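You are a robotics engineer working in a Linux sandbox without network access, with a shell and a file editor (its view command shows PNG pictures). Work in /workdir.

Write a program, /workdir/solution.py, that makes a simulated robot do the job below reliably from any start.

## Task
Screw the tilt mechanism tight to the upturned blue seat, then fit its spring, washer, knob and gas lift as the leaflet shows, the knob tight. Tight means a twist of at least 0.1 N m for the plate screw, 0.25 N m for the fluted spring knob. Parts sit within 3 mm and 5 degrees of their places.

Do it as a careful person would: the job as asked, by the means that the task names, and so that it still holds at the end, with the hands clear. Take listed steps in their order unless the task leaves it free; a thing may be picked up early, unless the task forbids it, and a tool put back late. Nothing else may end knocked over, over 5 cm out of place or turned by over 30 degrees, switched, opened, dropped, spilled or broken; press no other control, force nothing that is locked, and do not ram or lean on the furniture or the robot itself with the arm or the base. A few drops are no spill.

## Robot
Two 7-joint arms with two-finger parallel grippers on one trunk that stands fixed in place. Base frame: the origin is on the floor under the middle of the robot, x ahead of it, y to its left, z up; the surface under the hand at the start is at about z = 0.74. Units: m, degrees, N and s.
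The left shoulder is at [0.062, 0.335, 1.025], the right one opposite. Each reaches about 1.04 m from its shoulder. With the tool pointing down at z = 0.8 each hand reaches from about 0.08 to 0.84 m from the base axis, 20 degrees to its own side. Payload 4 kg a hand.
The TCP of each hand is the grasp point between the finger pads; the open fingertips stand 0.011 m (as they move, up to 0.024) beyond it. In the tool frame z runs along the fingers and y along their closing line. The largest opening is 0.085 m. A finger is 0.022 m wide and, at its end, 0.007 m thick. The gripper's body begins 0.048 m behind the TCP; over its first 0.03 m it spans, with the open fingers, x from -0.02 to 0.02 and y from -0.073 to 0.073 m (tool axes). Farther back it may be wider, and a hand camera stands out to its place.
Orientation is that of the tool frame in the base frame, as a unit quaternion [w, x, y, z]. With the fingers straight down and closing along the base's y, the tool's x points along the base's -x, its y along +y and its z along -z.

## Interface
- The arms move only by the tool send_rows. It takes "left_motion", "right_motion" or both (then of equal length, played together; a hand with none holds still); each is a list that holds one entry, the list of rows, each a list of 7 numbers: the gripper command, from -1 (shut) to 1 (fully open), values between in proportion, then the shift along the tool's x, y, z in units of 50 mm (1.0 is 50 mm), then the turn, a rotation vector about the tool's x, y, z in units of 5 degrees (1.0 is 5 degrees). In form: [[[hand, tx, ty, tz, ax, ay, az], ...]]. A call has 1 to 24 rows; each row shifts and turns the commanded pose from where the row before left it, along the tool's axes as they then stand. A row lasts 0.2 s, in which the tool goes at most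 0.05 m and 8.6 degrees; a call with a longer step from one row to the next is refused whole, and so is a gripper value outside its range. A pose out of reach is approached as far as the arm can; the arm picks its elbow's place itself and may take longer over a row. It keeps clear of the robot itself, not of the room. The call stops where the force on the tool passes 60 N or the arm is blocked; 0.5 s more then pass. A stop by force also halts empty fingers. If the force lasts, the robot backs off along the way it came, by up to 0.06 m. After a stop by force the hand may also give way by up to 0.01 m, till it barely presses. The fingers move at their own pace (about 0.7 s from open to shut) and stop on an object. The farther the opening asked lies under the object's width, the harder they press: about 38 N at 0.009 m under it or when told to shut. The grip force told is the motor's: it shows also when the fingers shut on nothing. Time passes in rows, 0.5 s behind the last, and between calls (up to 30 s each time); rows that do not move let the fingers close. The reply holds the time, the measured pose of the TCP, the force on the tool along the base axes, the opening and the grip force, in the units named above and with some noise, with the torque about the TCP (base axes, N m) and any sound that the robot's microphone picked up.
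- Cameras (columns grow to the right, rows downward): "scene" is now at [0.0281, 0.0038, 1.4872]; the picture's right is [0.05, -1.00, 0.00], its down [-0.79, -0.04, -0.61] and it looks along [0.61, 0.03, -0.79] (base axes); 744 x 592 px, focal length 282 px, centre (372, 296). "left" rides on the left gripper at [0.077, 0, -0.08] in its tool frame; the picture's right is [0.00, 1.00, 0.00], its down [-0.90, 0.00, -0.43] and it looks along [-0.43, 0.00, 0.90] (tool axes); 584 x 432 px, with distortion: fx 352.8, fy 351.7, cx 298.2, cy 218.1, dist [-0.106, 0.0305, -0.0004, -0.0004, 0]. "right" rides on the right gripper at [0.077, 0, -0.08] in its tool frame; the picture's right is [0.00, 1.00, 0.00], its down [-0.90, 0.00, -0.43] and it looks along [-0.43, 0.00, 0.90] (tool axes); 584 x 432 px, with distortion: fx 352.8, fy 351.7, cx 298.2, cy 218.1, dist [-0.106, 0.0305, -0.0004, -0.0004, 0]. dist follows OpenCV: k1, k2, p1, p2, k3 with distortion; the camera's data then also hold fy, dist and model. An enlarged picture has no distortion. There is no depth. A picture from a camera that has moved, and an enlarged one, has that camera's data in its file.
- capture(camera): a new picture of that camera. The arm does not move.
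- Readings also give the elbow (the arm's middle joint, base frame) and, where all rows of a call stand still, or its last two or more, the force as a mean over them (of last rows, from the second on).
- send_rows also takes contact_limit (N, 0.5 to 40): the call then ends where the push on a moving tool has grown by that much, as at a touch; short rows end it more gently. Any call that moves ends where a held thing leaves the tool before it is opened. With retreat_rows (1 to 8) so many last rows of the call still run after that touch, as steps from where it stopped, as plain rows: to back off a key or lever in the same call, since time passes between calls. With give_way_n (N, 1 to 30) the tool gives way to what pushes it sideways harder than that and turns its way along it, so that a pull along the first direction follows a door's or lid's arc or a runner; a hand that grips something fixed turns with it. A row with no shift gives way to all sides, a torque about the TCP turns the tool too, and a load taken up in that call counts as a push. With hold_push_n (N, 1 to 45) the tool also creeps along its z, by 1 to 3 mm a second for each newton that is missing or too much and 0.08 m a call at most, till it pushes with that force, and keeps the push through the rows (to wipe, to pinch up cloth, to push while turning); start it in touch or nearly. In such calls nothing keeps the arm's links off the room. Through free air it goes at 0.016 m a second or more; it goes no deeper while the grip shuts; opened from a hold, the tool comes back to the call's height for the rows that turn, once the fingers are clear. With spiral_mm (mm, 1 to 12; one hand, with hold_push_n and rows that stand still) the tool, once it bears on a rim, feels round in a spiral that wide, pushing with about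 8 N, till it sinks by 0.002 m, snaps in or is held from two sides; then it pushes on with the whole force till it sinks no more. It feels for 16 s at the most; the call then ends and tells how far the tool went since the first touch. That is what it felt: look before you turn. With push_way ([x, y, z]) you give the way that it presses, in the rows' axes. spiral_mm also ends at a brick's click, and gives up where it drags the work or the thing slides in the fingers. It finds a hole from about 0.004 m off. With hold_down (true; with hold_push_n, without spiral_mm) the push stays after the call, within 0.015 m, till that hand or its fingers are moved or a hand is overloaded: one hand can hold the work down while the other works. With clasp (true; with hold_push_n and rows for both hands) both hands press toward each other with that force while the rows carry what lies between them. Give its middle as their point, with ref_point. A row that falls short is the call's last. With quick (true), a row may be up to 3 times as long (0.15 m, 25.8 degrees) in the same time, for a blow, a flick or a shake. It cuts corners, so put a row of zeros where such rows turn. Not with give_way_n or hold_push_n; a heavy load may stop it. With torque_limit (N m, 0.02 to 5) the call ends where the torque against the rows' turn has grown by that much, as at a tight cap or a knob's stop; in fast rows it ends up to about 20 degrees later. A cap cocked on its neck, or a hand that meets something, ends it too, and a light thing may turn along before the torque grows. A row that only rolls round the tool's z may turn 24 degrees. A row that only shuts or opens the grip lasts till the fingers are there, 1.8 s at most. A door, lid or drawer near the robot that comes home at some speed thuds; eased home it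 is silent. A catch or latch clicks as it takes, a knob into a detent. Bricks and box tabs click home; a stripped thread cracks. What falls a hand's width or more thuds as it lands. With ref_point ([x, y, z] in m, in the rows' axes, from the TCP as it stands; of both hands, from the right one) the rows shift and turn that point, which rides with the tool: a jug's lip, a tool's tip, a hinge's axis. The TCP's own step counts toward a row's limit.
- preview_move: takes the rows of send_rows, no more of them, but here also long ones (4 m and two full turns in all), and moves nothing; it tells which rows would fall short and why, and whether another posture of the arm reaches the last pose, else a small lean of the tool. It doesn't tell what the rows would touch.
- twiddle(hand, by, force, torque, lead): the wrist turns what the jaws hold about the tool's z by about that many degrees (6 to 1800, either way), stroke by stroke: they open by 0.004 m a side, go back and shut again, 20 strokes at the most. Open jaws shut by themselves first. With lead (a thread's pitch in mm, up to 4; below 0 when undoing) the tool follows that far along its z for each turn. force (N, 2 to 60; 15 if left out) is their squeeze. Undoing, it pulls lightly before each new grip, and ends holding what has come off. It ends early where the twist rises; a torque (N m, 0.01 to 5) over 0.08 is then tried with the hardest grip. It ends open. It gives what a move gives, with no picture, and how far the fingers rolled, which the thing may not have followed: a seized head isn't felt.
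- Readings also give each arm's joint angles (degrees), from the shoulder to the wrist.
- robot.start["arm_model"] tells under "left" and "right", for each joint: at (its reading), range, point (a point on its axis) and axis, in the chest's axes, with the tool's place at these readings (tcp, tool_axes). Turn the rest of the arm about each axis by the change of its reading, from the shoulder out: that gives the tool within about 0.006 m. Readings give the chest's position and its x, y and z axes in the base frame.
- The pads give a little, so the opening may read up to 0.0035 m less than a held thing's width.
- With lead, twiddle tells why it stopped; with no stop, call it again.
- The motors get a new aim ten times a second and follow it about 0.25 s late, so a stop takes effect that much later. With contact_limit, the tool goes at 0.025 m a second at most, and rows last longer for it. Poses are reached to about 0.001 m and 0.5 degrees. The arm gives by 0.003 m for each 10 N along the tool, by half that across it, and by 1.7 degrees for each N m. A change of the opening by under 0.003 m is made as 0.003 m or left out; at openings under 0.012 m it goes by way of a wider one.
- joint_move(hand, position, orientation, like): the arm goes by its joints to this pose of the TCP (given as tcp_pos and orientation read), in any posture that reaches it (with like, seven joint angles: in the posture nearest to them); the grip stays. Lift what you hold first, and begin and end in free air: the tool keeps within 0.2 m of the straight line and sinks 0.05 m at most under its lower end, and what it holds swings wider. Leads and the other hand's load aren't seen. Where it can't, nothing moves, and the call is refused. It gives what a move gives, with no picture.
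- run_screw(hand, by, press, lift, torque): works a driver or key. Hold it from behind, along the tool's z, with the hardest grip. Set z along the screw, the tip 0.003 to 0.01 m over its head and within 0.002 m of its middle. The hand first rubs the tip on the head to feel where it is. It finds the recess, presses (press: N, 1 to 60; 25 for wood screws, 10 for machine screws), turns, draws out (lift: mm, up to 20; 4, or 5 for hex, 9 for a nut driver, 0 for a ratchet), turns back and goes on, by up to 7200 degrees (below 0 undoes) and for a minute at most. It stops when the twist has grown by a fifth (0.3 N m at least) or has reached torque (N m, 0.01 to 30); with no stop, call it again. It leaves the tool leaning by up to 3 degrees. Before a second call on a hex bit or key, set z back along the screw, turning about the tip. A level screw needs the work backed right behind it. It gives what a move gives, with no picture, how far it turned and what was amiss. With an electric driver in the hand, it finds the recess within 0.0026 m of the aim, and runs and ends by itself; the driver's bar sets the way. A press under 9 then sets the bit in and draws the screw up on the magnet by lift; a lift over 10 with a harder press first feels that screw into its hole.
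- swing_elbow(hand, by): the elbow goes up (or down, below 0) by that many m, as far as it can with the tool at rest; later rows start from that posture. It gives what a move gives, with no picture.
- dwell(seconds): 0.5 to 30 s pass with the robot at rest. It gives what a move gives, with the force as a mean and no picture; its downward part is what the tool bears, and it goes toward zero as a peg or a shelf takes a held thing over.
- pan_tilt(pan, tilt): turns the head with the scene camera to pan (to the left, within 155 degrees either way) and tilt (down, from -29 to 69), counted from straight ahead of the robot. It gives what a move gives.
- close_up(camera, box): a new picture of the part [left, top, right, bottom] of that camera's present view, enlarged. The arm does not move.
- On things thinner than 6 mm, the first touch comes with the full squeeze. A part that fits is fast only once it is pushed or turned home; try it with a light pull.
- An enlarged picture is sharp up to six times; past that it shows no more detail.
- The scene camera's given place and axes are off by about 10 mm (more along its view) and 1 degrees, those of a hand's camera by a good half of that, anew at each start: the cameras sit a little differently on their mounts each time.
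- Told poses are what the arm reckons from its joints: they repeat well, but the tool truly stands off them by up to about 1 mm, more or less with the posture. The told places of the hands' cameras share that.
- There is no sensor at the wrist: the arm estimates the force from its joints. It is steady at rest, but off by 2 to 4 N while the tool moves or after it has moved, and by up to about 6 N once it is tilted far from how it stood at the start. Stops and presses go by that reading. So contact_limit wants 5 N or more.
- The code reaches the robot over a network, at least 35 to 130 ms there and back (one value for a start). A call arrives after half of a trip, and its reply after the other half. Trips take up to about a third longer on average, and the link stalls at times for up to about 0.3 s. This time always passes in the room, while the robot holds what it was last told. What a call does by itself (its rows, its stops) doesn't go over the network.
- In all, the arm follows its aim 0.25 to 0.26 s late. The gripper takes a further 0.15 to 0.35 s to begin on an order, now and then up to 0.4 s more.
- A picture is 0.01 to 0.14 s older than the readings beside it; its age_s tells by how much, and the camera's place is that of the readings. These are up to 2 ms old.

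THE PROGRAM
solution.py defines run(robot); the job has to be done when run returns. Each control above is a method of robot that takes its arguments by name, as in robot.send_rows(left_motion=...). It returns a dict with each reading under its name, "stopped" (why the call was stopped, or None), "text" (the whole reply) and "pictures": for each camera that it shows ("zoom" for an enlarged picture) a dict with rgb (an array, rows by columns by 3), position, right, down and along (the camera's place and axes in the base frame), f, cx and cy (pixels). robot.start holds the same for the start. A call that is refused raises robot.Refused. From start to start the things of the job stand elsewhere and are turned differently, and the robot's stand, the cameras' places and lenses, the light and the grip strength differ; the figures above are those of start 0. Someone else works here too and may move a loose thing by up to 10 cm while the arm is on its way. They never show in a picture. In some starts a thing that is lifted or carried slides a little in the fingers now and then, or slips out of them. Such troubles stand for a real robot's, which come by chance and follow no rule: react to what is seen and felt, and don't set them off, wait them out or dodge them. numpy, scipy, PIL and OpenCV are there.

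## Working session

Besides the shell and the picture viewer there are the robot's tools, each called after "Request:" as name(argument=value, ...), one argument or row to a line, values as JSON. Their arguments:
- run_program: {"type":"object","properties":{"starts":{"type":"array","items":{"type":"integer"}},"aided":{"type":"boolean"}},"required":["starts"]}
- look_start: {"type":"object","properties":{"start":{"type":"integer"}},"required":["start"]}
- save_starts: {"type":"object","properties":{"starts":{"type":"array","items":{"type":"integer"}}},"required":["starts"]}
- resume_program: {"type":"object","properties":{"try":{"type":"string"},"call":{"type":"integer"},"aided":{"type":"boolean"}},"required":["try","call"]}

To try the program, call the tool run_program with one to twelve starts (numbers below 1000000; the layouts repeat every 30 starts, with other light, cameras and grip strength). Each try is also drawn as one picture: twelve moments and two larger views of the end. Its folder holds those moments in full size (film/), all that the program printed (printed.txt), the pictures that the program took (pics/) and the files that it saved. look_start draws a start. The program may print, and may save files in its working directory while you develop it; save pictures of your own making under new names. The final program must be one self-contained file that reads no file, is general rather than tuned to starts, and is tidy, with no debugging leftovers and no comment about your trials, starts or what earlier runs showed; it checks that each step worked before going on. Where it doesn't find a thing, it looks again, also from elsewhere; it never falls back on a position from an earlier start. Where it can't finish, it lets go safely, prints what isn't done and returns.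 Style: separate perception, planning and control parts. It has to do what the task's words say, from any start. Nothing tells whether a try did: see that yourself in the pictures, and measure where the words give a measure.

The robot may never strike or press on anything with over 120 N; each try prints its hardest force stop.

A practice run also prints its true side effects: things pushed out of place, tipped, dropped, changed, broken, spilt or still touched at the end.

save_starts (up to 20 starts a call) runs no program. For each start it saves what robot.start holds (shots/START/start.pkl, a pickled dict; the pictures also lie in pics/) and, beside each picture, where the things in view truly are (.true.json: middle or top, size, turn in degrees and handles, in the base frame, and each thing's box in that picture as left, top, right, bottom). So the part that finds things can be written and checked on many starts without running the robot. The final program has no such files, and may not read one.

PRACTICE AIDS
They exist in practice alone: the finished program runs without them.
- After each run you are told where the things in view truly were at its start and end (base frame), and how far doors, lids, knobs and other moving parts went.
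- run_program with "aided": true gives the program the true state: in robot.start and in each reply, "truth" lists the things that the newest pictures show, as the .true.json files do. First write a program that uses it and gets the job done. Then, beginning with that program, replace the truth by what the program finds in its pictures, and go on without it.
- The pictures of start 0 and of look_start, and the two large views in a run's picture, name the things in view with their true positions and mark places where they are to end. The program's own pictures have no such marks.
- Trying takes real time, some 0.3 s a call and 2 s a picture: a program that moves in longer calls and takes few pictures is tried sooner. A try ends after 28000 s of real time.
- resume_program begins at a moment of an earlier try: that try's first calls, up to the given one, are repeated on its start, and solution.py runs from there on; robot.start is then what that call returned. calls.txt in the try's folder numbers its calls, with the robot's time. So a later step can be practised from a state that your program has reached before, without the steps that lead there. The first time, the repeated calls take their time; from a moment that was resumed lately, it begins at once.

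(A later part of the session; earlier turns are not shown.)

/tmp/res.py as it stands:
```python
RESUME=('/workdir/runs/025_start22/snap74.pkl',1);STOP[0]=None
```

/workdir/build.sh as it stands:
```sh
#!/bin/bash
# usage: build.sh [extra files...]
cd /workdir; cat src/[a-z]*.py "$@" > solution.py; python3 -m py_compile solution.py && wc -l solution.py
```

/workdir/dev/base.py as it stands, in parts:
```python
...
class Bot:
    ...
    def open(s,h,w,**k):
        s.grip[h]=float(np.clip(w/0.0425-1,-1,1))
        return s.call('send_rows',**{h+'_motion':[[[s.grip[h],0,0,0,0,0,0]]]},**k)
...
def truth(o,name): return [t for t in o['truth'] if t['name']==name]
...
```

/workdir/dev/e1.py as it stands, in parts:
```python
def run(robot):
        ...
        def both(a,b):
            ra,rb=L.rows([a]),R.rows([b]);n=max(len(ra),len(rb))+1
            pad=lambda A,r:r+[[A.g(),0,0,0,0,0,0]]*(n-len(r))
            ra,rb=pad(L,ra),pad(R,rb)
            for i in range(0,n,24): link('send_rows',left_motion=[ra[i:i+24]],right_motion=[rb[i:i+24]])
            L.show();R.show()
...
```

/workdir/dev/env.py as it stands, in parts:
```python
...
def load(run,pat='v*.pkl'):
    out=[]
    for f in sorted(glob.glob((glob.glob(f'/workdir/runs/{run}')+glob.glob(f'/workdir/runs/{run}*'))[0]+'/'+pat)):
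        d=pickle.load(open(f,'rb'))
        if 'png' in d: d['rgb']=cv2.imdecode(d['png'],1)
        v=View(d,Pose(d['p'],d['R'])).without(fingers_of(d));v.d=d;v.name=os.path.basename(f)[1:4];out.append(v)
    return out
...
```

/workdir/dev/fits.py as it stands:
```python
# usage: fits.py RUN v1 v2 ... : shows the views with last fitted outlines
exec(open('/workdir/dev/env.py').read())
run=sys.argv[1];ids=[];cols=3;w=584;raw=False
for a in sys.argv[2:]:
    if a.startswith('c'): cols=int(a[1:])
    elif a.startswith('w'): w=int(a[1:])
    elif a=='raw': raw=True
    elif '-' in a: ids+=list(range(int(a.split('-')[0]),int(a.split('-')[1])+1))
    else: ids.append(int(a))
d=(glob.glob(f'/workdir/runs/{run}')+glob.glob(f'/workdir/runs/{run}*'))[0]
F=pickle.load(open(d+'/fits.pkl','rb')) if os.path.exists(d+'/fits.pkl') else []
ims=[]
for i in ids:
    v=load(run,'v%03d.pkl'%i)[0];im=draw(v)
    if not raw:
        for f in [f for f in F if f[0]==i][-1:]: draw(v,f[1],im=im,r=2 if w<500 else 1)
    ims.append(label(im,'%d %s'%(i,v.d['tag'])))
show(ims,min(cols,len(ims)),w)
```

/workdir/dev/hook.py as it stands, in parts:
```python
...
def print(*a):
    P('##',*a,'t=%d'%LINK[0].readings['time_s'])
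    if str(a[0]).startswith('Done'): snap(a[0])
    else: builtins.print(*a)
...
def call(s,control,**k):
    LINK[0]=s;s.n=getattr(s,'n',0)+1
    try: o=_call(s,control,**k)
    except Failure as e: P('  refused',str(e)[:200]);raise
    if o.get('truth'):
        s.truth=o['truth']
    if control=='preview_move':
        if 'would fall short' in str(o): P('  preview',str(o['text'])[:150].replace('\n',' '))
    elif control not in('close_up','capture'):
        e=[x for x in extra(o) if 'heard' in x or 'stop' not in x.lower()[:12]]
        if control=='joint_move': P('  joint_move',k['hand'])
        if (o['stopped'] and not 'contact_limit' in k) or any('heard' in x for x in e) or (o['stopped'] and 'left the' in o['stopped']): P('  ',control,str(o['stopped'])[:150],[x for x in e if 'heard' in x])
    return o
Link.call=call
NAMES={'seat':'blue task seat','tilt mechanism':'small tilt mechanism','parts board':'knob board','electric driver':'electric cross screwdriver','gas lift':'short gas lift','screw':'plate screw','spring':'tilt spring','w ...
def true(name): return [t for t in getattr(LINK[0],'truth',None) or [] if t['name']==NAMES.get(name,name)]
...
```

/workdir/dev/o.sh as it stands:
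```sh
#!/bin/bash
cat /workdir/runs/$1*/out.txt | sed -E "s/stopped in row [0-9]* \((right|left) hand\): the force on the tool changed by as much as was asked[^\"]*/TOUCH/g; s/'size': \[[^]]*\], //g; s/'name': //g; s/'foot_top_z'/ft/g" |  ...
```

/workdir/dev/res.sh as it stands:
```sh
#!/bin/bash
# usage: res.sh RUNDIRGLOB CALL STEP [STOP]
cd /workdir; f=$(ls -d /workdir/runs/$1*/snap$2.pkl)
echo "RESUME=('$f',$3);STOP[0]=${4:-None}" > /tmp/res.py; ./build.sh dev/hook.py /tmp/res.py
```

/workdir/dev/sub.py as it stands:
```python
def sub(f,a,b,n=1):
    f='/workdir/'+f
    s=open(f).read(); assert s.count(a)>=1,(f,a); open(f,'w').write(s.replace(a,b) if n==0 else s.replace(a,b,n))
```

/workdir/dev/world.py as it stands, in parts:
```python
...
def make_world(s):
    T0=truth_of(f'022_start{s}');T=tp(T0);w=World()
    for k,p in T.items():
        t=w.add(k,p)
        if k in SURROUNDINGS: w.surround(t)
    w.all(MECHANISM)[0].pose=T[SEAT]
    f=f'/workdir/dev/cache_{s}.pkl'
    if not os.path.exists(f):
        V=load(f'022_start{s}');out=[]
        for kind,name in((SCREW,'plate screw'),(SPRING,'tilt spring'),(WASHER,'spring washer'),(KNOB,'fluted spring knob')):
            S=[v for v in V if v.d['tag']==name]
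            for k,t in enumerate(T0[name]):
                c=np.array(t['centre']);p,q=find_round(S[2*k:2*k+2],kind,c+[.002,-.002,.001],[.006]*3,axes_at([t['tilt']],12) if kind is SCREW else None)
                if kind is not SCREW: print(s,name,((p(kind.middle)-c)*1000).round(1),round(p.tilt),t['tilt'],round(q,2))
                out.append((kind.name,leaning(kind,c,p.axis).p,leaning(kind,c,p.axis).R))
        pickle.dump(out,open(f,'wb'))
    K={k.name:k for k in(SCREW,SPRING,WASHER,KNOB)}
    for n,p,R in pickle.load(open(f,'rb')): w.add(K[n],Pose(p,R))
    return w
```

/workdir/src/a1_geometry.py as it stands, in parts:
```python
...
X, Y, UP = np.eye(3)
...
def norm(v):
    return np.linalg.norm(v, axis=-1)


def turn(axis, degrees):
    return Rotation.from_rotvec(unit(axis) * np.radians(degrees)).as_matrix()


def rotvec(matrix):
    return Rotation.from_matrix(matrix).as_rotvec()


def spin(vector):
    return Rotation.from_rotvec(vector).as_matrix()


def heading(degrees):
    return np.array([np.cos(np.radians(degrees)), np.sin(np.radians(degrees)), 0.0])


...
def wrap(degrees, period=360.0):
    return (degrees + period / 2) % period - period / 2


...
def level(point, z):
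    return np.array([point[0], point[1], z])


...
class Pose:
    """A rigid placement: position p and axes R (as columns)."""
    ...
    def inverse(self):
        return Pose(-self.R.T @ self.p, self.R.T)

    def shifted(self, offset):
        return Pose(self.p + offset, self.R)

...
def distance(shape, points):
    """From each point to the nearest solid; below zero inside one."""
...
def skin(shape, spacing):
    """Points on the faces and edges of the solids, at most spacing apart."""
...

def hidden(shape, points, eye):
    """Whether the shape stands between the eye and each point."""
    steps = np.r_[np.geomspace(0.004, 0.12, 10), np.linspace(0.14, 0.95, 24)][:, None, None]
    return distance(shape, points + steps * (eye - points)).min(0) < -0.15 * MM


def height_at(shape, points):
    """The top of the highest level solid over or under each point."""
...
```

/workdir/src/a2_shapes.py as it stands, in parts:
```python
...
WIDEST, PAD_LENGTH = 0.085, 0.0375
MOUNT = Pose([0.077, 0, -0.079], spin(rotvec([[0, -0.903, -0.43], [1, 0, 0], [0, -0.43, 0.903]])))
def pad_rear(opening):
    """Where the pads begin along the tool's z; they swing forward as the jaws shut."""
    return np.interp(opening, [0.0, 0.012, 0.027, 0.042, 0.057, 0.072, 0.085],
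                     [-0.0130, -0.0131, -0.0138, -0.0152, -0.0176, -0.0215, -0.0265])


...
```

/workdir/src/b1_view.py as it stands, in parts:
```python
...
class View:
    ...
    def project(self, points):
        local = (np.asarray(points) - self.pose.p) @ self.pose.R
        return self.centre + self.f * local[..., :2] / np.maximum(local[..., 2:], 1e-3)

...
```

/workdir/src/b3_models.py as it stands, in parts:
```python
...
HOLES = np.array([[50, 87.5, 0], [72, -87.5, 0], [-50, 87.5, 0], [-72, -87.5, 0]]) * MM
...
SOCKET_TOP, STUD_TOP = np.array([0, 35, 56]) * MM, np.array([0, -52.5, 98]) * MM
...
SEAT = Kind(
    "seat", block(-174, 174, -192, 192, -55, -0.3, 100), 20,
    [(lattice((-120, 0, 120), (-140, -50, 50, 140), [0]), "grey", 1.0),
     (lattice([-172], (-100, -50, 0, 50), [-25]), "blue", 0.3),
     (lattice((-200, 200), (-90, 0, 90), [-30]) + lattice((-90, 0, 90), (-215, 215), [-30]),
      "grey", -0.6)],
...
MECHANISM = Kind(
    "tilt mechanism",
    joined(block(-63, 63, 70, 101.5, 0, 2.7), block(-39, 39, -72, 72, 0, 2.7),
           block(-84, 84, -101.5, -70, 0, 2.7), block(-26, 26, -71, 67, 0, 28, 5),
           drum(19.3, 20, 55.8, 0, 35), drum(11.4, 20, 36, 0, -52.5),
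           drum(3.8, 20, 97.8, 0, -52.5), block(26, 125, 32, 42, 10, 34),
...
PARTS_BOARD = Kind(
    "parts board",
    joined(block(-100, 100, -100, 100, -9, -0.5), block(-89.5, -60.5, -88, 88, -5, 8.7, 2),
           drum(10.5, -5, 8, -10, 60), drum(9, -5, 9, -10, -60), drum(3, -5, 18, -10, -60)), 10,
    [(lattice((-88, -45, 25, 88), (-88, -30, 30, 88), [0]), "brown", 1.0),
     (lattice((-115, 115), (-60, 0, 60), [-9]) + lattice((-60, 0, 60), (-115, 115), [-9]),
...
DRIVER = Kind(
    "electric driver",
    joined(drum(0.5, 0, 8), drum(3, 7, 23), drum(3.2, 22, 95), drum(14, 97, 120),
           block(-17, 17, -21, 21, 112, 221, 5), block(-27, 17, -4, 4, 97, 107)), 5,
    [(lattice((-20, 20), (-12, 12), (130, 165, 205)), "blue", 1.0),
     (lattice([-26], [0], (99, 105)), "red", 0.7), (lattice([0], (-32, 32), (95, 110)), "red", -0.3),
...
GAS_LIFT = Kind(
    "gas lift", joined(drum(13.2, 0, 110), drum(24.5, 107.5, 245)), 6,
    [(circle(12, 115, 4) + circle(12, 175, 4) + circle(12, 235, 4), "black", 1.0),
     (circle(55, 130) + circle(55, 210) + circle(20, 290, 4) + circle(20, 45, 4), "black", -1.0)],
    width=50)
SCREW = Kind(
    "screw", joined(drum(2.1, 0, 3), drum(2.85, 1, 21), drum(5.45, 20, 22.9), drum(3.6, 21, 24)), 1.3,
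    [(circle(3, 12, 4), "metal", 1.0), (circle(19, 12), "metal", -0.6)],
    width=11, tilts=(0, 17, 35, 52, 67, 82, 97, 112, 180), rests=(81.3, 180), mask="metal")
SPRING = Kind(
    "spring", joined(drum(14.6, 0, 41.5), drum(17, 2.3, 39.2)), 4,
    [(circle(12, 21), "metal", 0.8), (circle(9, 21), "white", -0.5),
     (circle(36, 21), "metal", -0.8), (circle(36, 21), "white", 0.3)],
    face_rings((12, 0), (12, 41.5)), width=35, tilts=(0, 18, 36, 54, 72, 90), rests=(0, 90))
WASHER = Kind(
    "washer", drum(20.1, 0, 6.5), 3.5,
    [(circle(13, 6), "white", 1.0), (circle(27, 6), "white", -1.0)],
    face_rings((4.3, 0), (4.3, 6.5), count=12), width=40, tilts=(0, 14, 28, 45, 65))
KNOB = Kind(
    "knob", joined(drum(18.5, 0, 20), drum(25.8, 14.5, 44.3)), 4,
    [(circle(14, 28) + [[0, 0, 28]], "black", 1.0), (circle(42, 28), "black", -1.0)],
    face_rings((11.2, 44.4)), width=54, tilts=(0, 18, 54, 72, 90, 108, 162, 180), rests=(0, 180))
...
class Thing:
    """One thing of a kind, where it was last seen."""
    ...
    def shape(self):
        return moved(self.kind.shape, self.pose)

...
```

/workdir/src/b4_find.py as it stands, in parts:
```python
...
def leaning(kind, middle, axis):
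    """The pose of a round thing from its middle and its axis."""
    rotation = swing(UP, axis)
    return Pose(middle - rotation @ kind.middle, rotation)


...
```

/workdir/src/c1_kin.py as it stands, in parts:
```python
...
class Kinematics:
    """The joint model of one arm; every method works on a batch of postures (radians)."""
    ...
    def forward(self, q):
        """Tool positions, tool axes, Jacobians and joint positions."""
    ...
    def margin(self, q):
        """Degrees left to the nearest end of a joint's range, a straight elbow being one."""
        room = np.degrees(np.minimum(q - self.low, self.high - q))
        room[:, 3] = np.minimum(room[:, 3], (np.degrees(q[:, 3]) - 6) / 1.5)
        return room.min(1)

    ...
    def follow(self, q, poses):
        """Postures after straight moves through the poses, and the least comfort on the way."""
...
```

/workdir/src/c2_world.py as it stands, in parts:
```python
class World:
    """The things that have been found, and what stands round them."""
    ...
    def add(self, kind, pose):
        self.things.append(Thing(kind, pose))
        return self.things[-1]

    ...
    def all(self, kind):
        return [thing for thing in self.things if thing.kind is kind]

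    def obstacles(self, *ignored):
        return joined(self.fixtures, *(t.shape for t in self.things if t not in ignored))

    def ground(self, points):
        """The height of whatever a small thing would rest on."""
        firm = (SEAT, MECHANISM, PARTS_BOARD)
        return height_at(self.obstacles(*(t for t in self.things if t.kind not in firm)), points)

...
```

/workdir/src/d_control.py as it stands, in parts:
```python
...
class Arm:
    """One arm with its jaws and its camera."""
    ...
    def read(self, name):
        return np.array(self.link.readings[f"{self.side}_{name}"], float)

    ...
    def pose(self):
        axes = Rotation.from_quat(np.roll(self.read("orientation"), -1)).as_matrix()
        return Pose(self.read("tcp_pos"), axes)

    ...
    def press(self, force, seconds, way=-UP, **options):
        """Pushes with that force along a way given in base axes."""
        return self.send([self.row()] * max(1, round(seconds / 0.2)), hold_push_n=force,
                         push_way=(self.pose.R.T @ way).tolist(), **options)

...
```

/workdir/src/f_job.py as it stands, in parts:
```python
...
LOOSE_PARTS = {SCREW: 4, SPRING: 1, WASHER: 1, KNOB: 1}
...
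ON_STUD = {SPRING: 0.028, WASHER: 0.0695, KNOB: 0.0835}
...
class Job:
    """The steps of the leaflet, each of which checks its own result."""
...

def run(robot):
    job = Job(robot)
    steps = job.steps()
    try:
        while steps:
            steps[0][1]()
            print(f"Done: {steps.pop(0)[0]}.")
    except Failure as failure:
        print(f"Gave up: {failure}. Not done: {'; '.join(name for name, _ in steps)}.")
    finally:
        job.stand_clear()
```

```bash
cd /workdir && grep -n "np.minimum(half, 1.5)" src/*.py; ls runs/028_start22/snap*; python3 - <<'E'
import pickle
s=pickle.load(open('/workdir/shots/0/start.pkl','rb'));print(s.keys());print(s['text'][:600])
E
ls shots | wc -l; tail -20 runs/028_start22/calls.txt; ls -la --time-style=full-iso runs/028_start22 | awk '{print $7,$9}' | sort | awk 'NR%6==0' | head -20
```

```text
src/b4_find.py:126:    pose = fit_pose(views, outline, pose, np.minimum(half, 1.5), cell * np.array([1.6, 1, 0.6]))
runs/028_start22/snap154.pkl
runs/028_start22/snap226.pkl
dict_keys(['stopped', 'text', 'time_s', 'left_tcp_pos', 'left_orientation', 'left_contact_force', 'left_wrist_torque', 'left_opening', 'left_gripper_force', 'left_joint angles', 'left_elbow', 'right_tcp_pos', 'right_orientation', 'right_contact_force', 'right_wrist_torque', 'right_opening', 'right_gripper_force', 'right_joint angles', 'right_elbow', 'chest position', 'chest axes', 'head pan, tilt', 'pictures', 'arm_model'])
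time_s: 0.0
left_tcp_pos: [0.5395, 0.0598, 1.0854]
left_orientation: [0.0, 0.001, 1.0, 0.001]
left_contact_force: [0.0, 0.0, 0.0]
left_wrist_torque: [0.0, 0.0, 0.0]
left_opening: 0.0851
left_gripper_force: 0.1
left_joint angles: [21.2, 35.6, -18.8, 51.1, 10.9, 94.7, 144.4]
left_elbow: [0.289, 0.2482, 1.368]
right_tcp_pos: [0.464, -0.4502, 1.077]
right_orientation: [0.001, 0.0, 1.0, -0.001]
right_contact_force: [0.0, 0.0, 0.0]
right_wrist_torque: [0.0, 0.0, 0.0]
right_opening: 0.0851
right_gripper_force: 0.1
right_joint angles: [26.7, 22.2, 64.3, 84.6, -20.0, 85.6, -142.5]
right_elbow: [0.211, 
30
219 517.5 s send_rows
220 518.9 s send_rows
221 519.8 s send_rows
222 519.9 s close_up
223 527.3 s send_rows
224 527.4 s close_up
225 534.9 s send_rows
226 535.0 s close_up
227 546.7 s preview_move
228 549.3 s send_rows
229 550.3 s send_rows
230 551.7 s send_rows
231 551.8 s preview_move
232 551.9 s preview_move
233 556.8 s send_rows
234 557.8 s send_rows
235 557.9 s close_up
236 564.3 s preview_move
237 569.1 s send_rows
238 570.1 s send_rows
20:21:24.525422620 v001.pkl
20:22:31.105458211 v007.pkl
20:24:34.571820631 v013.pkl
20:25:39.957932119 v018.pkl
20:26:55.906916742 v024.pkl
20:28:14.728084589 v030.pkl
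20:29:34.268645981 v036.pkl
20:30:41.677256760 fits.pkl
20:31:39.693259207 film
```

```bash
cd /workdir && cat > dev/dry.py <<'E'
# kinematic dry run: usage dry.py start [-v]
import os;os.environ['OMP_NUM_THREADS']=os.environ['OPENBLAS_NUM_THREADS']='1'
import pickle,sys,glob,json,time,traceback,builtins
for _f in sorted(glob.glob('/workdir/src/[a-z]*.py')): exec(compile(open(_f).read(),_f,'exec'))
cv2.setNumThreads(1);np.set_printoptions(precision=3,suppress=True,linewidth=170)
S=int(sys.argv[1]);VERB='-v' in sys.argv;REAL='-r' in sys.argv
ST=pickle.load(open(f'/workdir/shots/{S}/start.pkl','rb'))
def layout(s):
    f=f'/workdir/dev/lay_{s}.pkl'
    if os.path.exists(f): return pickle.load(open(f,'rb'))
    T={}
    if os.path.exists(f'/workdir/runs/022_start{s}'): T=pickle.load(open(f'/workdir/runs/022_start{s}/truth.pkl','rb'))
    else:
        J=json.load(open(f'/workdir/shots/{s}/pics/000_scene.true.json'));J=J if isinstance(J,list) else J['things']
        for t in J: T.setdefault(t['name'],[]).append(t)
    seat=np.array(T['blue task seat'][0]['centre'])
    def g(n,off,z,d):
        if n not in T: return Pose(level(seat+[*d,0],z))
        t=T[n][0];R=turn(UP,wrap(t['yaw']+90));return Pose(level(np.array(t['centre'])+R@np.array(off),z),R)
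    L=[(SEAT,g('blue task seat',[0,0,0],.795,0)),(MECHANISM,g('small tilt mechanism',[-.04,0,0],.749,(-.08,.333))),(GAS_LIFT,g('short gas lift',[0,0,0],.749,(.105,.28))),(PARTS_BOARD,g('knob board',[0,0,0],.749,(-.07,-.325))),(DRIVER,g('electric cross screwdriver',[0,0,0],.746,(.109,-.282)))]
    w=World()
    for k,p in L: w.add(k,p)
    K={k.name:k for k in(SCREW,SPRING,WASHER,KNOB)}
    if os.path.exists(f'/workdir/dev/cache_{s}.pkl'): L+=[(K[n],Pose(p,R)) for n,p,R in pickle.load(open(f'/workdir/dev/cache_{s}.pkl','rb'))]
    else:
        rng=np.random.default_rng(s)
        for kind,name in((KNOB,'fluted spring knob'),(SPRING,'tilt spring'),(WASHER,'spring washer'),(SCREW,'plate screw')):
            for t in T.get(name,[]):
                P=[leaning(kind,np.array(t['centre']),turn(UP,a)@turn(Y,t['tilt'])@UP) for a in rng.uniform(0,360,60)]
                d=np.array([distance(w.obstacles(),p(kind.skin)).min() for p in P])
                p=P[int(np.argmax(np.minimum(d,-0.0005)))];L.append((kind,p));w.add(kind,p)
    L=[(k.name,p.p,p.R) for k,p in L];pickle.dump(L,open(f,'wb'));return L
KINDS={k.name:k for k in list(globals().values()) if isinstance(k,Kind)}
TRUE=[Thing(KINDS[n],Pose(p,R)) for n,p,R in layout(S)]
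def nearest_true(kind,p): return min([t for t in TRUE if t.kind is kind],key=lambda t:norm(t.middle-p))
class Fake:
    class Refused(Exception): pass
    def __init__(s):
        s.start={k:v for k,v in ST.items()};s.t=0;s.n=0;s.pics=0;s.jm=0
        ch=Pose(ST['chest position'],np.array(ST['chest axes']).T)
        s.K={h:Kinematics(ST['arm_model'][h],ch) for h in('left','right')};s.q={h:np.radians(ST[h+'_joint angles'])[None] for h in s.K}
        s.op={h:0.085 for h in s.K};s.hold={h:None for h in s.K};s.torque=0;s.strokes=0
        s.pose={h:Pose(*[x[0] for x in s.K[h].forward(s.q[h])[:2]]) for h in s.K}
    def reply(s,stopped=None,text=''):
        s.n+=1;o=dict(ST,stopped=stopped,text=text,time_s=s.t)
        for h,p in s.pose.items():
            o.update({h+'_tcp_pos':p.p.tolist(),h+'_orientation':np.roll(Rotation.from_matrix(p.R).as_quat(),1).tolist(),h+'_opening':s.op[h],h+'_joint angles':np.degrees(s.q[h][0]).tolist(),h+'_wrist_torque':[0,0,s.torque],h+'_contact_force':[0,0,0]})
        return o
    def steps(s,k):
        h='left' if 'left_motion' in k else 'right';rows=k[h+'_motion'][0];assert 0<len(rows)<=24
        return h,rows,[Pose(np.array(r[1:4])*.05,spin(np.radians(np.array(r[4:])*5))) for r in rows]
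    def preview_move(s,**k):
        h,rows,st=s.steps(k);P=[s.pose[h]];s.n+=1
        for x in st: P.append(P[-1]@x)
        return dict(text='ok' if s.K[h].follow(s.q[h],P)[1][0]>0 else 'would fall short')
    def send_rows(s,**k):
        h,rows,st=s.steps(k);s.t+=0.5;stopped=None
        for r,x in zip(rows,st):
            assert norm(x.p)<=0.0501 and np.degrees(norm(rotvec(x.R)))<=8.6 or norm(x.p)<1e-4,('row too long',r)
            s.t+=0.2;want=(r[0]+1)/2*.085;H=s.hold[h]
            if H and want>H[2]+.001:
                if H[0].kind is KNOB and H[0].pose.p[2]>.86: s.torque=0
                s.hold[h]=H=None
            if not H and want<s.op[h]-.002:
                t=min(TRUE[1:3]+TRUE[4:],key=lambda t:distance(t.shape,s.pose[h](np.array([[a,0,b] for a in(-.008,0,.008) for b in(0,.01,.018)]))).min())
                loc=s.pose[h].inverse()(t.pose(skin(t.kind.shape,.002 if t.kind.radius<.05 else .005)));pr=pad_rear(max(want,t.kind.width))
                loc=loc[(np.abs(loc[:,0])<.011)&(loc[:,2]>pr)&(loc[:,2]<pr+PAD_LENGTH)&(np.abs(loc[:,1])<s.op[h]/2+.001)]
                if len(loc):
                    wd=0.058 if t.kind is MECHANISM else np.ptp(loc[:,1])
                    if wd>want: s.hold[h]=H=(t,s.pose[h].inverse()@t.pose,wd)
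                    if t.kind is KNOB and t.pose.p[2]>.86: s.strokes+=1;s.torque=1.0*(s.strokes>3)
            s.op[h]=H[2] if H else want
            new=s.pose[h]@x;q,c=s.K[h].follow(s.q[h],[s.pose[h],new])
            if s.K[h].margin(q)[0]<-1 or c[0]<-80: builtins.print('  !! short',h,new.p,c,np.degrees(q));break
            if H and 'contact_limit' in k and new.p[2]<s.pose[h].p[2]:
                t=H[0];p=new@H[1];w=World();w.things=[u for u in TRUE if u is not t];m=TRUE[1].pose;rest=None
                low=p(t.kind.skin);low=low[low[:,2].argmin()]
                rest={MECHANISM:height_at(TRUE[0].shape,p.p)+.0003,DRIVER:.746 if p.p[1]<-.14 else .80,GAS_LIFT:.823}.get(t.kind)
                if rest is None: rest=.795+ON_STUD[t.kind] if t.kind in ON_STUD and norm((p.p-m(STUD_TOP))[:2])<.004 else .783 if t.kind is SCREW and norm((m(HOLES)-p.p)[:,:2]).min()<.003 else w.ground(low)
                if low[2]<rest: new=new.shifted((rest-low[2])*UP);stopped='touch'
            s.q[h],s.pose[h]=q,new
            if H: H[0].pose=new@H[1]
            if stopped: break
        return s.reply(stopped,'heard: click' if 'hold_push_n' in k else '')
    def joint_move(s,hand,position,orientation,like):
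        s.q[hand]=np.radians(like)[None];s.pose[hand]=Pose(position,Rotation.from_quat(np.roll(orientation,-1)).as_matrix());s.t+=5;s.jm+=1
        if s.hold[hand]: s.hold[hand][0].pose=s.pose[hand]@s.hold[hand][1]
        return s.reply()
    def dwell(s,seconds): s.t+=seconds;return s.reply()
    def pic(s,camera):
        if camera=='scene': return ST['pictures']['scene']
        c=s.pose[camera]@MOUNT
        return dict(rgb=NOISE,position=c.p,right=c.R[:,0],down=c.R[:,1],along=c.R[:,2],f=352.*NOISE.shape[1]/584,cx=NOISE.shape[1]/2,cy=NOISE.shape[0]/2)
    def capture(s,camera): s.pics+=1;return dict(s.reply(),pictures={camera:s.pic(camera)})
    def close_up(s,camera,box): s.pics+=1;s.n+=1;return dict(pictures={'zoom':s.pic(camera)},text='')
NOISE=np.random.default_rng(0).integers(60,90,(432,584,3) if REAL else (22,30,3)).astype(np.uint8)
G=globals();robot=Fake()
def stub(name,f):
    real=G[name]
    def g(*a,**k):
        if REAL: real(*a,**k)
        return f(*a,**k)
    G[name]=g
exec(open('/workdir/dev/dry_stubs.py').read())
def print(*a):
    if VERB or not str(a[0]).startswith('Done'): builtins.print(S,*a,'[t=%d n=%d cpu=%d]'%(robot.t,robot.n,time.process_time()),flush=True)
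_pf=plan_fitting
def plan_fitting(*a):
    r=_pf(*a)
    if VERB: print('  plan',r[0],r[1].thing.kind.name,round(r[1].thing.pose.tilt),r[2],round(r[1].cost,1))
    return r
if '-p' in sys.argv:
    import cProfile,pstats;cProfile.run('run(robot)','/tmp/prof');pstats.Stats('/tmp/prof').sort_stats('cumtime').print_stats(32)
else: run(robot)
print('END pics',robot.pics,'joint moves',robot.jm)
E
cat > dev/dry_stubs.py <<'E'
Arm.calibrate=lambda s:True
def _round(V,k,m,*a):
    t=nearest_true(k,m);return Pose(t.pose.p,t.pose.R),0.8*(norm(t.middle-m)<.02)
def _likely(V,k,places,rot,count=1,apart=3):
    c=places.mean((0,1));h=np.ptp(places.reshape(-1,3),axis=0)/2
    return [(Pose(t.middle-k.middle,t.pose.R) if k in LOOSE_PARTS and 0 else Pose(t.middle-k.middle) if k in LOOSE_PARTS else Pose(t.pose.p,t.pose.R),0.9) for t in TRUE if t.kind is k and (k not in LOOSE_PARTS or (np.abs(t.middle-c)[:2]<=h[:2]).all())]
def _near(V,o,p,*a):
    if o is head_edges:
        t=nearest_true(SCREW,p.p);return t.pose,0.7*(norm(t.pose.p-p.p)<.01)
    return p,0.7
stub('find_level',lambda V,k,g,*a:(nearest_true(k,g.p).pose.shifted(0),0.8));stub('find_round',_round);stub('likely_poses',_likely)
stub('find_near',_near);stub('find_held',lambda v,k,p,pv:(p,0.6))
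if not REAL:
    G['try_poses']=lambda V,o,P,*a:[nearest_true(SEAT if o is insert_edges else MECHANISM,P[0].p).pose.shifted(0)]
    G['fit_pose']=lambda V,o,p,*a:p;G['evidence']=lambda *a:(0.8,9)
else:
    def _measure(s,t,*a):
        p=t.pose
        try: _m(s,t,*a)
        except Failure: pass
        t.pose=nearest_true(t.kind,p.p).pose.shifted(0);t.sure=True
    _m=Job.measure;Job.measure=_measure
E
(time python3 dev/dry.py 22 -v -p) 2>&1 | cut -c1-170 | tail -75
```

```text
Still running in the background as job /tmp/bash_jobs.1000/41c9f88d5e06 (pid 5455).
```

```bash
cd /workdir && kill -INT $(pgrep -f "dry.py 22" | tail -1); sleep 5; cat /tmp/bash_jobs.1000/41c9f88d5e06/stdout | tail -80
```

```text
22 Done: finding the parts. [t=55 n=46 cpu=58]
22 Done: putting the mechanism on the seat. [t=86 n=91 cpu=126]
22 Done: finding the small parts. [t=126 n=157 cpu=272]
22   plan left screw 0 True 0.4 [t=126 n=157 cpu=276]
22   plan right screw 0 True 0.4 [t=173 n=200 cpu=315]
22   plan right screw 81 True 2.6 [t=218 n=241 cpu=351]
22   plan right screw 81 False 1.0 [t=260 n=282 cpu=413]
22   plan right screw 81 True 2.3 [t=297 n=315 cpu=438]
22 Done: screwing the mechanism tight. [t=422 n=442 cpu=566]
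22   plan right spring 0 True 0.3 [t=422 n=442 cpu=567]
22 Done: fitting the spring. [t=448 n=472 cpu=591]
22   plan right washer 0 True 0.4 [t=448 n=472 cpu=593]
Traceback (most recent call last):
  File "/workdir/dev/dry.py", line 113, in <module>
    import cProfile,pstats;cProfile.run('run(robot)','/tmp/prof');pstats.Stats('/tmp/prof').sort_stats('cumtime').print_stats(32)
                           ~~~~~~~~~~~~^^^^^^^^^^^^^^^^^^^^^^^^^^
  File "<string>", line 1, in <module>
  File "/workdir/src/f_job.py", line 416, in run
    steps[0][1]()
    ~~~~~~~~~~~^^
  File "/workdir/src/f_job.py", line 397, in <lambda>
    ("fitting the washer", lambda: insist(self.put_on_stud, WASHER)),
                                   ~~~~~~^^^^^^^^^^^^^^^^^^^^^^^^^^
  File "/workdir/src/f_job.py", line 43, in insist
    return step(*arguments)
  File "/workdir/src/f_job.py", line 349, in put_on_stud
    worker, plan = self.fetch(kind, goal, depth + 0.014)
                   ~~~~~~~~~~^^^^^^^^^^^^^^^^^^^^^^^^^^^
  File "/workdir/src/f_job.py", line 204, in fetch
    self.pick(worker, plan)
    ~~~~~~~~~^^^^^^^^^^^^^^
  File "/workdir/src/f_job.py", line 190, in pick
    view = worker.arm.look(thing.middle, thing.kind.radius + 0.015)
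  File "/workdir/src/d_control.py", line 172, in look
    return View(picture, tool @ self.mount).without(moved(fingers, tool))
           ~~~~~~~~~~~~~~~~~~~~~~~~~~~~~~~~~~~~~~~~^^^^^^^^^^^^^^^^^^^^^^
  File "/workdir/src/b1_view.py", line 50, in without
    corners = self.project(skin(solid[None], solid[15] / 2 or 1.0)).clip(-20000, 20000)
                           ~~~~^^^^^^^^^^^^^^^^^^^^^^^^^^^^^^^^^^^
  File "/workdir/src/a1_geometry.py", line 184, in skin
    grid = np.array(list(itertools.product(*ticks)))
KeyboardInterrupt

real	9m54.465s
user	8m25.633s
sys	1m28.586s
```

```bash
cd /workdir && python3 - <<'E'
exec(open('dev/sub.py').read())
sub('src/b1_view.py','''            corners = self.project(skin(solid[None], solid[15] / 2 or 1.0)).clip(-20000, 20000)
''','''            corners = self.project(rims(solid)).clip(-20000, 20000)
''')
sub('src/a1_geometry.py','''def hidden(shape''','''def rims(solid):
    """Points round the top and the foot of a solid, enough to span it."""
    half, rounding = solid[12:15], solid[15]
    ways = np.array([heading(a) for a in np.arange(11.25, 360, 22.5)])
    rim = np.sign(ways) * (half - rounding) + rounding * ways
    return Pose(solid[:3], solid[3:12].reshape(3, 3))(np.vstack([rim + half[2] * UP, rim - half[2] * UP]))


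def hidden(shape''')
E
(time timeout 550 python3 dev/dry.py 22 -v -p) 2>&1 | cut -c1-150 | tail -65
```

```text
22 Done: finding the parts. [t=55 n=46 cpu=2]
22 Done: putting the mechanism on the seat. [t=86 n=91 cpu=2]
22 Done: finding the small parts. [t=126 n=157 cpu=3]
22   plan left screw 0 True 0.4 [t=126 n=157 cpu=7]
22   plan right screw 0 True 0.4 [t=173 n=200 cpu=11]
22   plan right screw 81 True 2.6 [t=218 n=241 cpu=12]
22   plan right screw 81 False 1.0 [t=260 n=282 cpu=38]
22   plan right screw 81 True 2.3 [t=297 n=315 cpu=39]
22 Done: screwing the mechanism tight. [t=422 n=442 cpu=41]
22   plan right spring 0 True 0.3 [t=422 n=442 cpu=42]
22 Done: fitting the spring. [t=448 n=472 cpu=42]
22   plan right washer 0 True 0.4 [t=448 n=472 cpu=44]
22 Done: fitting the washer. [t=474 n=503 cpu=44]
22   plan right knob 0 True 0.3 [t=474 n=503 cpu=45]
22 Done: fitting the knob. [t=504 n=535 cpu=46]
22 Done: tightening the knob. [t=567 n=573 cpu=46]
22 Done: fitting the gas lift. [t=619 n=616 cpu=47]
Thu Dec 31 20:50:11 2026    /tmp/prof

         37907886 function calls (37902677 primitive calls) in 47.692 seconds

   Ordered by: cumulative time
   List reduced from 423 to 32 due to restriction <32>

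   ncalls  tottime  percall  cumtime  percall filename:lineno(function)
        1    0.000    0.000   47.692   47.692 {built-in method builtins.exec}
        1    0.000    0.000   47.692   47.692 <string>:1(<module>)
        1    0.000    0.000   47.691   47.691 /workdir/src/f_job.py:411(run)
       19    0.001    0.000   47.554    2.503 /workdir/src/f_job.py:39(insist)
        7    0.000    0.000   38.197    5.457 /workdir/src/f_job.py:199(fetch)
        1    0.000    0.000   38.016   38.016 /workdir/src/f_job.py:337(fasten_mechanism)
        4    0.000    0.000   36.632    9.158 /workdir/src/f_job.py:277(place_screw)
        8    0.000    0.000   34.699    4.337 /workdir/dev/dry.py:108(plan_fitting)
        8    0.000    0.000   34.697    4.337 /workdir/src/c3_grips.py:131(plan_fitting)
       12    0.008    0.001   34.618    2.885 /workdir/src/c3_grips.py:138(cheapest)
       24    0.032    0.001   34.610    1.442 /workdir/src/c3_grips.py:88(plan_transfer)
      550    0.065    0.000   24.610    0.045 /workdir/src/c2_world.py:95(routes)
    68530    1.196    0.000   21.179    0.000 /workdir/src/c2_world.py:60(room)
    51048    0.038    0.000   17.501    0.000 {built-in method builtins.all}
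    48782    0.033    0.000   14.020    0.000 /workdir/src/c2_world.py:108(<genexpr>)
    69298    6.356    0.000   11.236    0.000 /workdir/src/a1_geometry.py:160(distance)
     3218    0.199    0.000   10.827    0.003 /workdir/src/c3_grips.py:62(hand_poses)
       74    0.000    0.000   10.521    0.142 /workdir/src/e_worker.py:29(travel)
   209514    2.377    0.000   10.047    0.000 /workdir/src/a1_geometry.py:37(rotvec)
     2285    0.116    0.000   10.007    0.004 /workdir/src/c1_kin.py:78(follow)
       90    0.004    0.000    9.993    0.111 /workdir/src/e_worker.py:45(_go)
  2124570    8.915    0.000    8.915    0.000 {method 'reduce' of 'numpy.ufunc' objects}
   148845    0.759    0.000    8.424    0.000 /workdir/src/a1_geometry.py:115(toward)
    29343    0.472    0.000    7.690    0.000 /workdir/src/c1_kin.py:42(step)
     4174    0.093    0.000    7.553    0.002 /workdir/src/c2_world.py:70(between)
    40806    3.905    0.000    6.799    0.000 /workdir/src/c1_kin.py:26(forward)
      619    0.004    0.000    5.981    0.010 /workdir/src/d_control.py:18(call)
        3    0.000    0.000    4.598    1.533 /workdir/src/f_job.py:346(put_on_stud)
   410560    3.760    0.000    4.214    0.000 /workdir/src/a1_geometry.py:168(<genexpr>)
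       20    0.000    0.000    4.143    0.207 /workdir/src/e_worker.py:73(survey)
   253629    0.097    0.000    3.897    0.000 {method 'min' of 'numpy.ndarray' objects}


22 END pics 113 joint moves 9 [t=625 n=619 cpu=48]

real	0m48.110s
user	0m47.982s
sys	0m0.084s
```

```bash
cd /workdir && dev/res.sh 028 226 3; mkdir -p /tmp/dry; (for s in 0 3 7 9 13 19 20 23 25 28 1 2 4 5 6 8 10 11 12 15 16 17 18 21 24 26 27 29; do timeout 900 nice python3 dev/dry.py $s -v > /tmp/dry/$s.txt 2>&1; done) > /dev/null 2>&1 &
sleep 1
```

```text
2268 solution.py
```

Request:
resume_program(
  try="028_start22",
  call=226,
  aided=true,
)

```text
start 22: the program ran to its end; ended at 1290 s after 654 calls; force stops 0; side effects: none; picture: runs/029_start22/film.png
truly, at the start (base frame, m): blue task seat middle [0.648, 0.034, 0.767], turned -90.0 degrees; small tilt mechanism middle [0.608, 0.367, 0.798], turned -90.0 degrees; tilt spring middle [0.568, -0.231, 0.77], turned -90.0 degrees; spring washer middle [0.568, -0.351, 0.762], turned -90.0 degrees; short gas lift middle [0.753, 0.314, 0.871], turned -90.0 degrees; plate screw middle [0.503, -0.225, 0.761], turned -90.0 degrees; plate screw middle [0.542, -0.3, 0.753], turned 132.0 degrees; plate screw middle [0.647, -0.405, 0.744], turned 25.0 degrees; plate screw middle [0.503, -0.357, 0.761], turned -90.0 degrees; fluted spring knob middle [0.633, -0.291, 0.771], turned -90.0 degrees; electric cross screwdriver middle [0.756, -0.248, 0.899], turned -90.0 degrees; knob board middle [0.578, -0.291, 0.753], turned -90.0 degrees; cross screwdriver middle [0.757, -0.334, 0.841], turned -90.0 degrees; way bar (green end pushed in: it drives in; red: o middle [0.752, -0.248, 0.848], slid to 0.005 (shut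 -0.005, open 0.005); electric cross screwdriver shaft middle [0.757, -0.248, 0.795], turned to -0.1 degrees (shut 0.0, open 360.0); tool block middle [0.757, -0.291, 0.775], turned -90.0 degrees
truly, at the end (base frame, m): blue task seat middle [0.648, 0.036, 0.767], turned -90.0 degrees; small tilt mechanism middle [0.683, 0.034, 0.844], turned -93.0 degrees; tilt spring middle [0.568, -0.231, 0.77], turned -90.0 degrees; spring washer middle [0.568, -0.351, 0.762], turned -90.0 degrees; short gas lift middle [0.753, 0.314, 0.871], turned -90.0 degrees; plate screw middle [0.599, -0.439, 0.744], turned -180.0 degrees; fluted spring knob middle [0.633, -0.291, 0.771], turned -90.0 degrees
truly, parts that move: way bar (green end pushed in: it drives in; red: o slides from -5 (shut) to 5 (open) mm: 5 at the start, 5 to 5 on the way, 5 at the end; electric cross screwdriver shaft turns from 0 (shut) to 360 (open) degrees: -0.1 at the start, -0.1 to -0.1 on the way, -0.1 at the end
Mishap: there is no place to look from.
Mishap: the screw was missed.
Mishap: the place cannot be seen past the hand.
Mishap: no way was found to take the screw.
Mishap: no way was found to take the screw.
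Mishap: no way was found to take the screw.
Mishap: no way was found to take the screw.
Mishap: no way was found to take the screw.
Gave up: no way was found to take the screw. Not done: screwing the mechanism tight; fitting the spring; fitting the washer; fitting the knob; tightening the knob; fitting the gas lift.
```

```bash
cd /workdir; dev/o.sh 029 170
```

```text
226 plan left screw [503.0 -225.3 761.1] final cost 0.4 -17 -15 w [11.0]
235  near pick v1-1 [-0.8 0.8 -1.4] q 0.53
242  took screw op [10.8] off [0.4 -0.3 -0.0] F [1.  0.9 1.2]
251  near fit_into v2-3 [-0.5 0.1 -2.8] q 0.56
252  held screw v4-4 foot [-1.7 1.5 -0.4] turn 3.9 q 0.56 err [-0.8 -0.2 0.1] tilt 4/3
261   lower to [782.2] foot [697.3 119.7 782.8] F [0.7 0.3 1.7]
272  near screw_height v5-6 [0.2 0.4 5.1] q 0.47
272 screw 0 [-9.4]
272 plan right screw [502.8 -356.9 761.5] final cost 0.7 13 15 w [11.0]
280  near pick v7-7 [-0.0 0.4 -0.1] q 0.54
286  took screw op [10.8] off [0.3 0.2 0.3] F [ 0.5 -0.3  0.6]
296  near fit_into v8-9 [2.0 0.4 -1.1] q 0.62
297  held screw v10-10 foot [0.5 0.3 -0.4] turn 1.7 q 0.60 err [0.8 -0.4 0.7] tilt 2/3
305   lower to [783.9] foot [599.1 120.5 783.6] F [0.4 1.  0.5]
318  near screw_height v11-12 [0.1 -0.0 5.7] q 0.51
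318 screw 2 [-8.8]
318 plan right screw [542.0 -300.5 753.6] final cost 2.8 -46 35 w [11.0]
327  near pick v13-13 [1.0 -0.6 0.4] q 0.48
334  took screw op [10.5] off [-0.3 0.2 0.6] F [0.5 0.3 1.6]
344  near fit_into v14-15 [0.4 -0.3 0.6] q 0.62
345  held screw v16-16 foot [0.9 1.3 -0.2] turn 1.7 q 0.59 err [0.8 -0.1 -0.1] tilt 2/2
354   lower to [785.6] foot [720.5 -55.6 798.4] F [-0.8 -0.2  0.6]
362  near fit_into v17-18 [-1.0 1.4 0.6] q 0.61
363  held screw v19-19 foot [1.5 0.7 -0.4] turn 3.1 q 0.59 err [1.0 0.7 0.3] tilt 3/3
372   lower to [785.6] foot [719.2 -53.7 795.1] F [-1.  -0.9  0.4]
378   lower to [785.6] foot [720.2 -53.8 795.0] F [ 0.7 -0.2  1.6]
384   lower to [785.6] foot [719.5 -52.6 795.0] F [ 1.7 -3.2  1.2]
390   lower to [785.6] foot [717.6 -51.8 794.7] F [-0.6 -0.6 -0.1]
395   lower to [785.6] foot [717.2 -53.1 794.8] F [ 0.2 -0.6  1.8]
401   lower to [785.6] foot [718.1 -54.5 794.6] F [-0.7  0.2  1.1]
407   lower to [785.6] foot [719.4 -54.3 794.9] F [-0.7 -0.7  0.6]
416  near fit_into v20-21 [-3.3 -2.8 1.8] q 0.17
417  held screw v22-22 foot [-2.2 -1.4 0.2] turn 6.8 q 0.60 err [1.3 0.7 0.3] tilt 4/3
426   lower to [785.0] foot [720.9 -55.1 798.2] F [-0.4 -1.1  0.4]
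432   lower to [785.0] foot [722.6 -54.8 798.1] F [ 0.  -0.1  0.7]
438   lower to [785.0] foot [720.8 -52.8 798.0] F [ 0.8 -0.4  0.2]
444   lower to [785.0] foot [718.9 -53.5 794.9] F [ 1.  -0.6  0.4]
450   lower to [785.0] foot [718.4 -54.2 794.9] F [ 0.3 -0.5  1. ]
456   lower to [785.0] foot [718.9 -56.7 796.4] F [-0.5 -0.2 -0.5]
462   lower to [785.0] foot [720.6 -56.8 796.4] F [-0.3  0.9  1. ]
468   lower to [785.0] foot [722.8 -53.9 792.9] F [0.  0.1 0.3]
474   lower to [785.0] foot [722.5 -52.7 792.3] F [0.2 0.3 1.1]
477 ## Mishap: there is no place to look from. t=805
489 round screw v23-25 [723.2 -51.0 800.5] from [-0.7 -1.8 2.7] q 0.37 err [0.2 -0.0 0.5] tilt 92/90
489 plan right screw [646.8 -406.0 744.4] rest cost 0.9 9 9 w [11.0]
493   joint_move right
496  near pick v26-26 [0.3 0.1 -0.3] q 0.62
503  took screw op [10.5] off [0.2 0.1 0.2] F [-0.5  0.2  1.7]
515   lower to [740.6] foot [591.9 -447.6 742.7] F [-1.3  1.2  6.1]
528 round screw v27-29 [592.6 -442.7 751.4] from [0.4 7.0 -5.9] q 0.30 err [-0.4 -6.7 7.4] tilt 180/81
528 plan right screw [592.6 -442.7 751.4] rest cost 1.2 -20 35 w [6.0]
533   joint_move right
537  near pick v30-30 [-0.4 0.4 -0.9] q 0.33
543 ## Mishap: the screw was missed. t=944
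554 round screw v31-33 [599.2 -439.1 744.5] from [-4.8 -1.2 1.0] q 0.37 err [0.2 -0.1 0.5] tilt 81/82
554 plan right screw [599.2 -439.1 744.5] final cost 2.4 -40 41 w [11.0]
561  near pick v34-34 [2.5 0.1 -0.8] q 0.50
566  took screw op [10.5] off [-0.4 -0.1 0.5] F [ 0.3 -0.5  0.9]
567 ## Mishap: the place cannot be seen past the hand. t=971
577   lower to [740.0] foot [599.4 -450.9 742.8] F [-2.5 -0.1  7.6]
588 round screw v35-37 [599.9 -445.9 751.2] from [-0.8 6.9 -5.7] q 0.26 err [0.9 -6.9 7.2] tilt 180/82
603 round screw v42-44 [602.9 -435.8 744.1] from [-0.9 -3.2 0.9] q 0.24 err [3.9 3.2 0.1] tilt 81/82
613 round screw v45-47 [509.1 -374.8 752.8] from [9.0 -1.2 0.7] q 0.17 err [-89.9 64.2 8.8] tilt 81/82
621 round screw v48-50 [511.0 -356.8 758.6] from [7.0 -4.2 -5.1] q 0.21 err [-88.0 82.2 14.6] tilt 75/82
630 round screw v51-53 [572.8 -343.1 763.9] from [8.3 9.1 -10.4] q 0.21 err [-26.2 95.9 19.9] tilt 70/82
639 round screw v54-56 [574.3 -323.1 759.2] from [-8.3 -7.8 -5.7] q 0.16 err [-24.7 115.9 15.2] tilt 72/82
648 round screw v57-59 [556.6 -349.6 759.7] from [-8.5 3.6 -6.2] q 0.09 err [-42.4 89.4 15.7] tilt 104/82
656 round screw v60-62 [590.8 -383.5 752.3] from [-6.7 -7.5 -7.3] q 0.12 err [-8.2 55.5 8.3] tilt 108/82
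665 round screw v63-65 [607.4 -382.7 754.7] from [3.6 -8.3 -9.7] q 0.12 err [8.4 56.3 10.7] tilt 99/82
673 round screw v66-68 [666.9 -385.0 753.8] from [-4.9 -6.0 -8.8] q 0.12 err [67.9 54.0 9.8] tilt 83/82
677   joint_move right
688   joint_move right
696 round screw v73-75 [376.1 -340.1 744.3] from [7.9 3.1 0.7] q 0.13 err [-222.9 98.9 0.3] tilt 81/82
706 round screw v76-78 [508.5 -352.9 762.8] from [-7.5 -5.1 -0.1] q 0.18 err [-90.5 86.1 18.8] tilt 50/82
714 round screw v79-81 [505.2 -313.4 766.9] from [-7.2 -5.6 -4.2] q 0.18 err [-93.8 125.6 22.9] tilt 15/82
722 round screw v82-84 [482.1 -378.5 752.2] from [-5.0 5.5 -7.2] q 0.11 err [-116.9 60.5 8.2] tilt 81/82
730 round screw v85-87 [482.8 -377.4 733.7] from [-5.7 -7.6 11.3] q 0.16 err [-116.2 61.6 -10.3] tilt 109/82
738 round screw v88-90 [488.6 -386.6 743.2] from [6.4 -4.4 1.8] q 0.18 err [-110.4 52.4 -0.8] tilt 115/82
742   joint_move right
750 round screw v91-93 [543.5 -383.4 751.5] from [-0.5 -7.6 -6.5] q 0.14 err [-55.5 55.6 7.5] tilt 109/82
754   joint_move right
761 round screw v94-96 [524.9 -382.0 752.7] from [6.2 -9.0 -7.7] q 0.13 err [-74.1 57.0 8.7] tilt 81/82
770 round screw v97-99 [503.0 -370.2 762.3] from [-1.9 -8.8 -8.8] q 0.12 err [-96.0 68.8 18.3] tilt 81/82
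779 round screw v100-102 [488.2 -356.7 757.0] from [-8.2 4.7 -3.5] q 0.12 err [-110.8 82.3 13.0] tilt 90/82
788 round screw v103-105 [427.2 -552.8 740.2] from [4.8 -6.2 4.8] q 0.16 err [-171.8 -113.8 -3.8] tilt 117/82
802 round screw v110-112 [520.1 -600.0 744.4] from [-2.1 -0.0 0.6] q 0.17 err [-78.9 -161.0 0.4] tilt 81/82
810 round screw v113-115 [625.5 -597.5 744.9] from [-8.4 -2.5 0.1] q 0.19 err [26.5 -158.5 0.9] tilt 53/82
819 round screw v116-118 [657.1 -601.2 742.0] from [5.0 1.2 3.0] q 0.19 err [58.1 -162.2 -2.0] tilt 107/82
827 round screw v119-121 [559.4 -597.4 744.8] from [0.7 -2.6 0.2] q 0.19 err [-39.6 -158.4 0.8] tilt 55/82
835 round screw v122-124 [548.7 -600.2 744.3] from [-3.7 0.2 0.7] q 0.15 err [-50.3 -161.2 0.3] tilt 81/82
843 round screw v125-127 [587.3 -597.6 745.9] from [-6.2 -2.4 -0.9] q 0.17 err [-11.7 -158.6 1.9] tilt 39/82
851 round screw v128-130 [681.3 -598.8 739.5] from [-7.2 -1.2 5.5] q 0.19 err [82.3 -159.8 -4.5] tilt 87/82
866 round screw v135-137 [568.9 -216.3 765.1] from [6.1 7.3 -11.6] q 0.24 err [-30.1 222.7 21.1] tilt 179/82
870   joint_move right
877 round screw v138-140 [553.8 -226.9 768.7] from [-5.7 5.9 -15.2] q 0.26 err [-45.2 212.1 24.7] tilt 177/82
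877 ## Mishap: no way was found to take the screw. t=1255
877 ## Mishap: no way was found to take the screw. t=1255
877 ## Mishap: no way was found to take the screw. t=1255
877 ## Mishap: no way was found to take the screw. t=1255
877 ## Mishap: no way was found to take the screw. t=1255
877 ## Gave up: no way was found to take the screw. Not done: screwing the mechanism tight; fitting the spring; fitting the washer; fitting the knob; tightening the knob;
```

```bash
cd /workdir; python3 dev/fits.py 029 2-6 14-22 11 12 c4 w440
```

```text
(no output)
```

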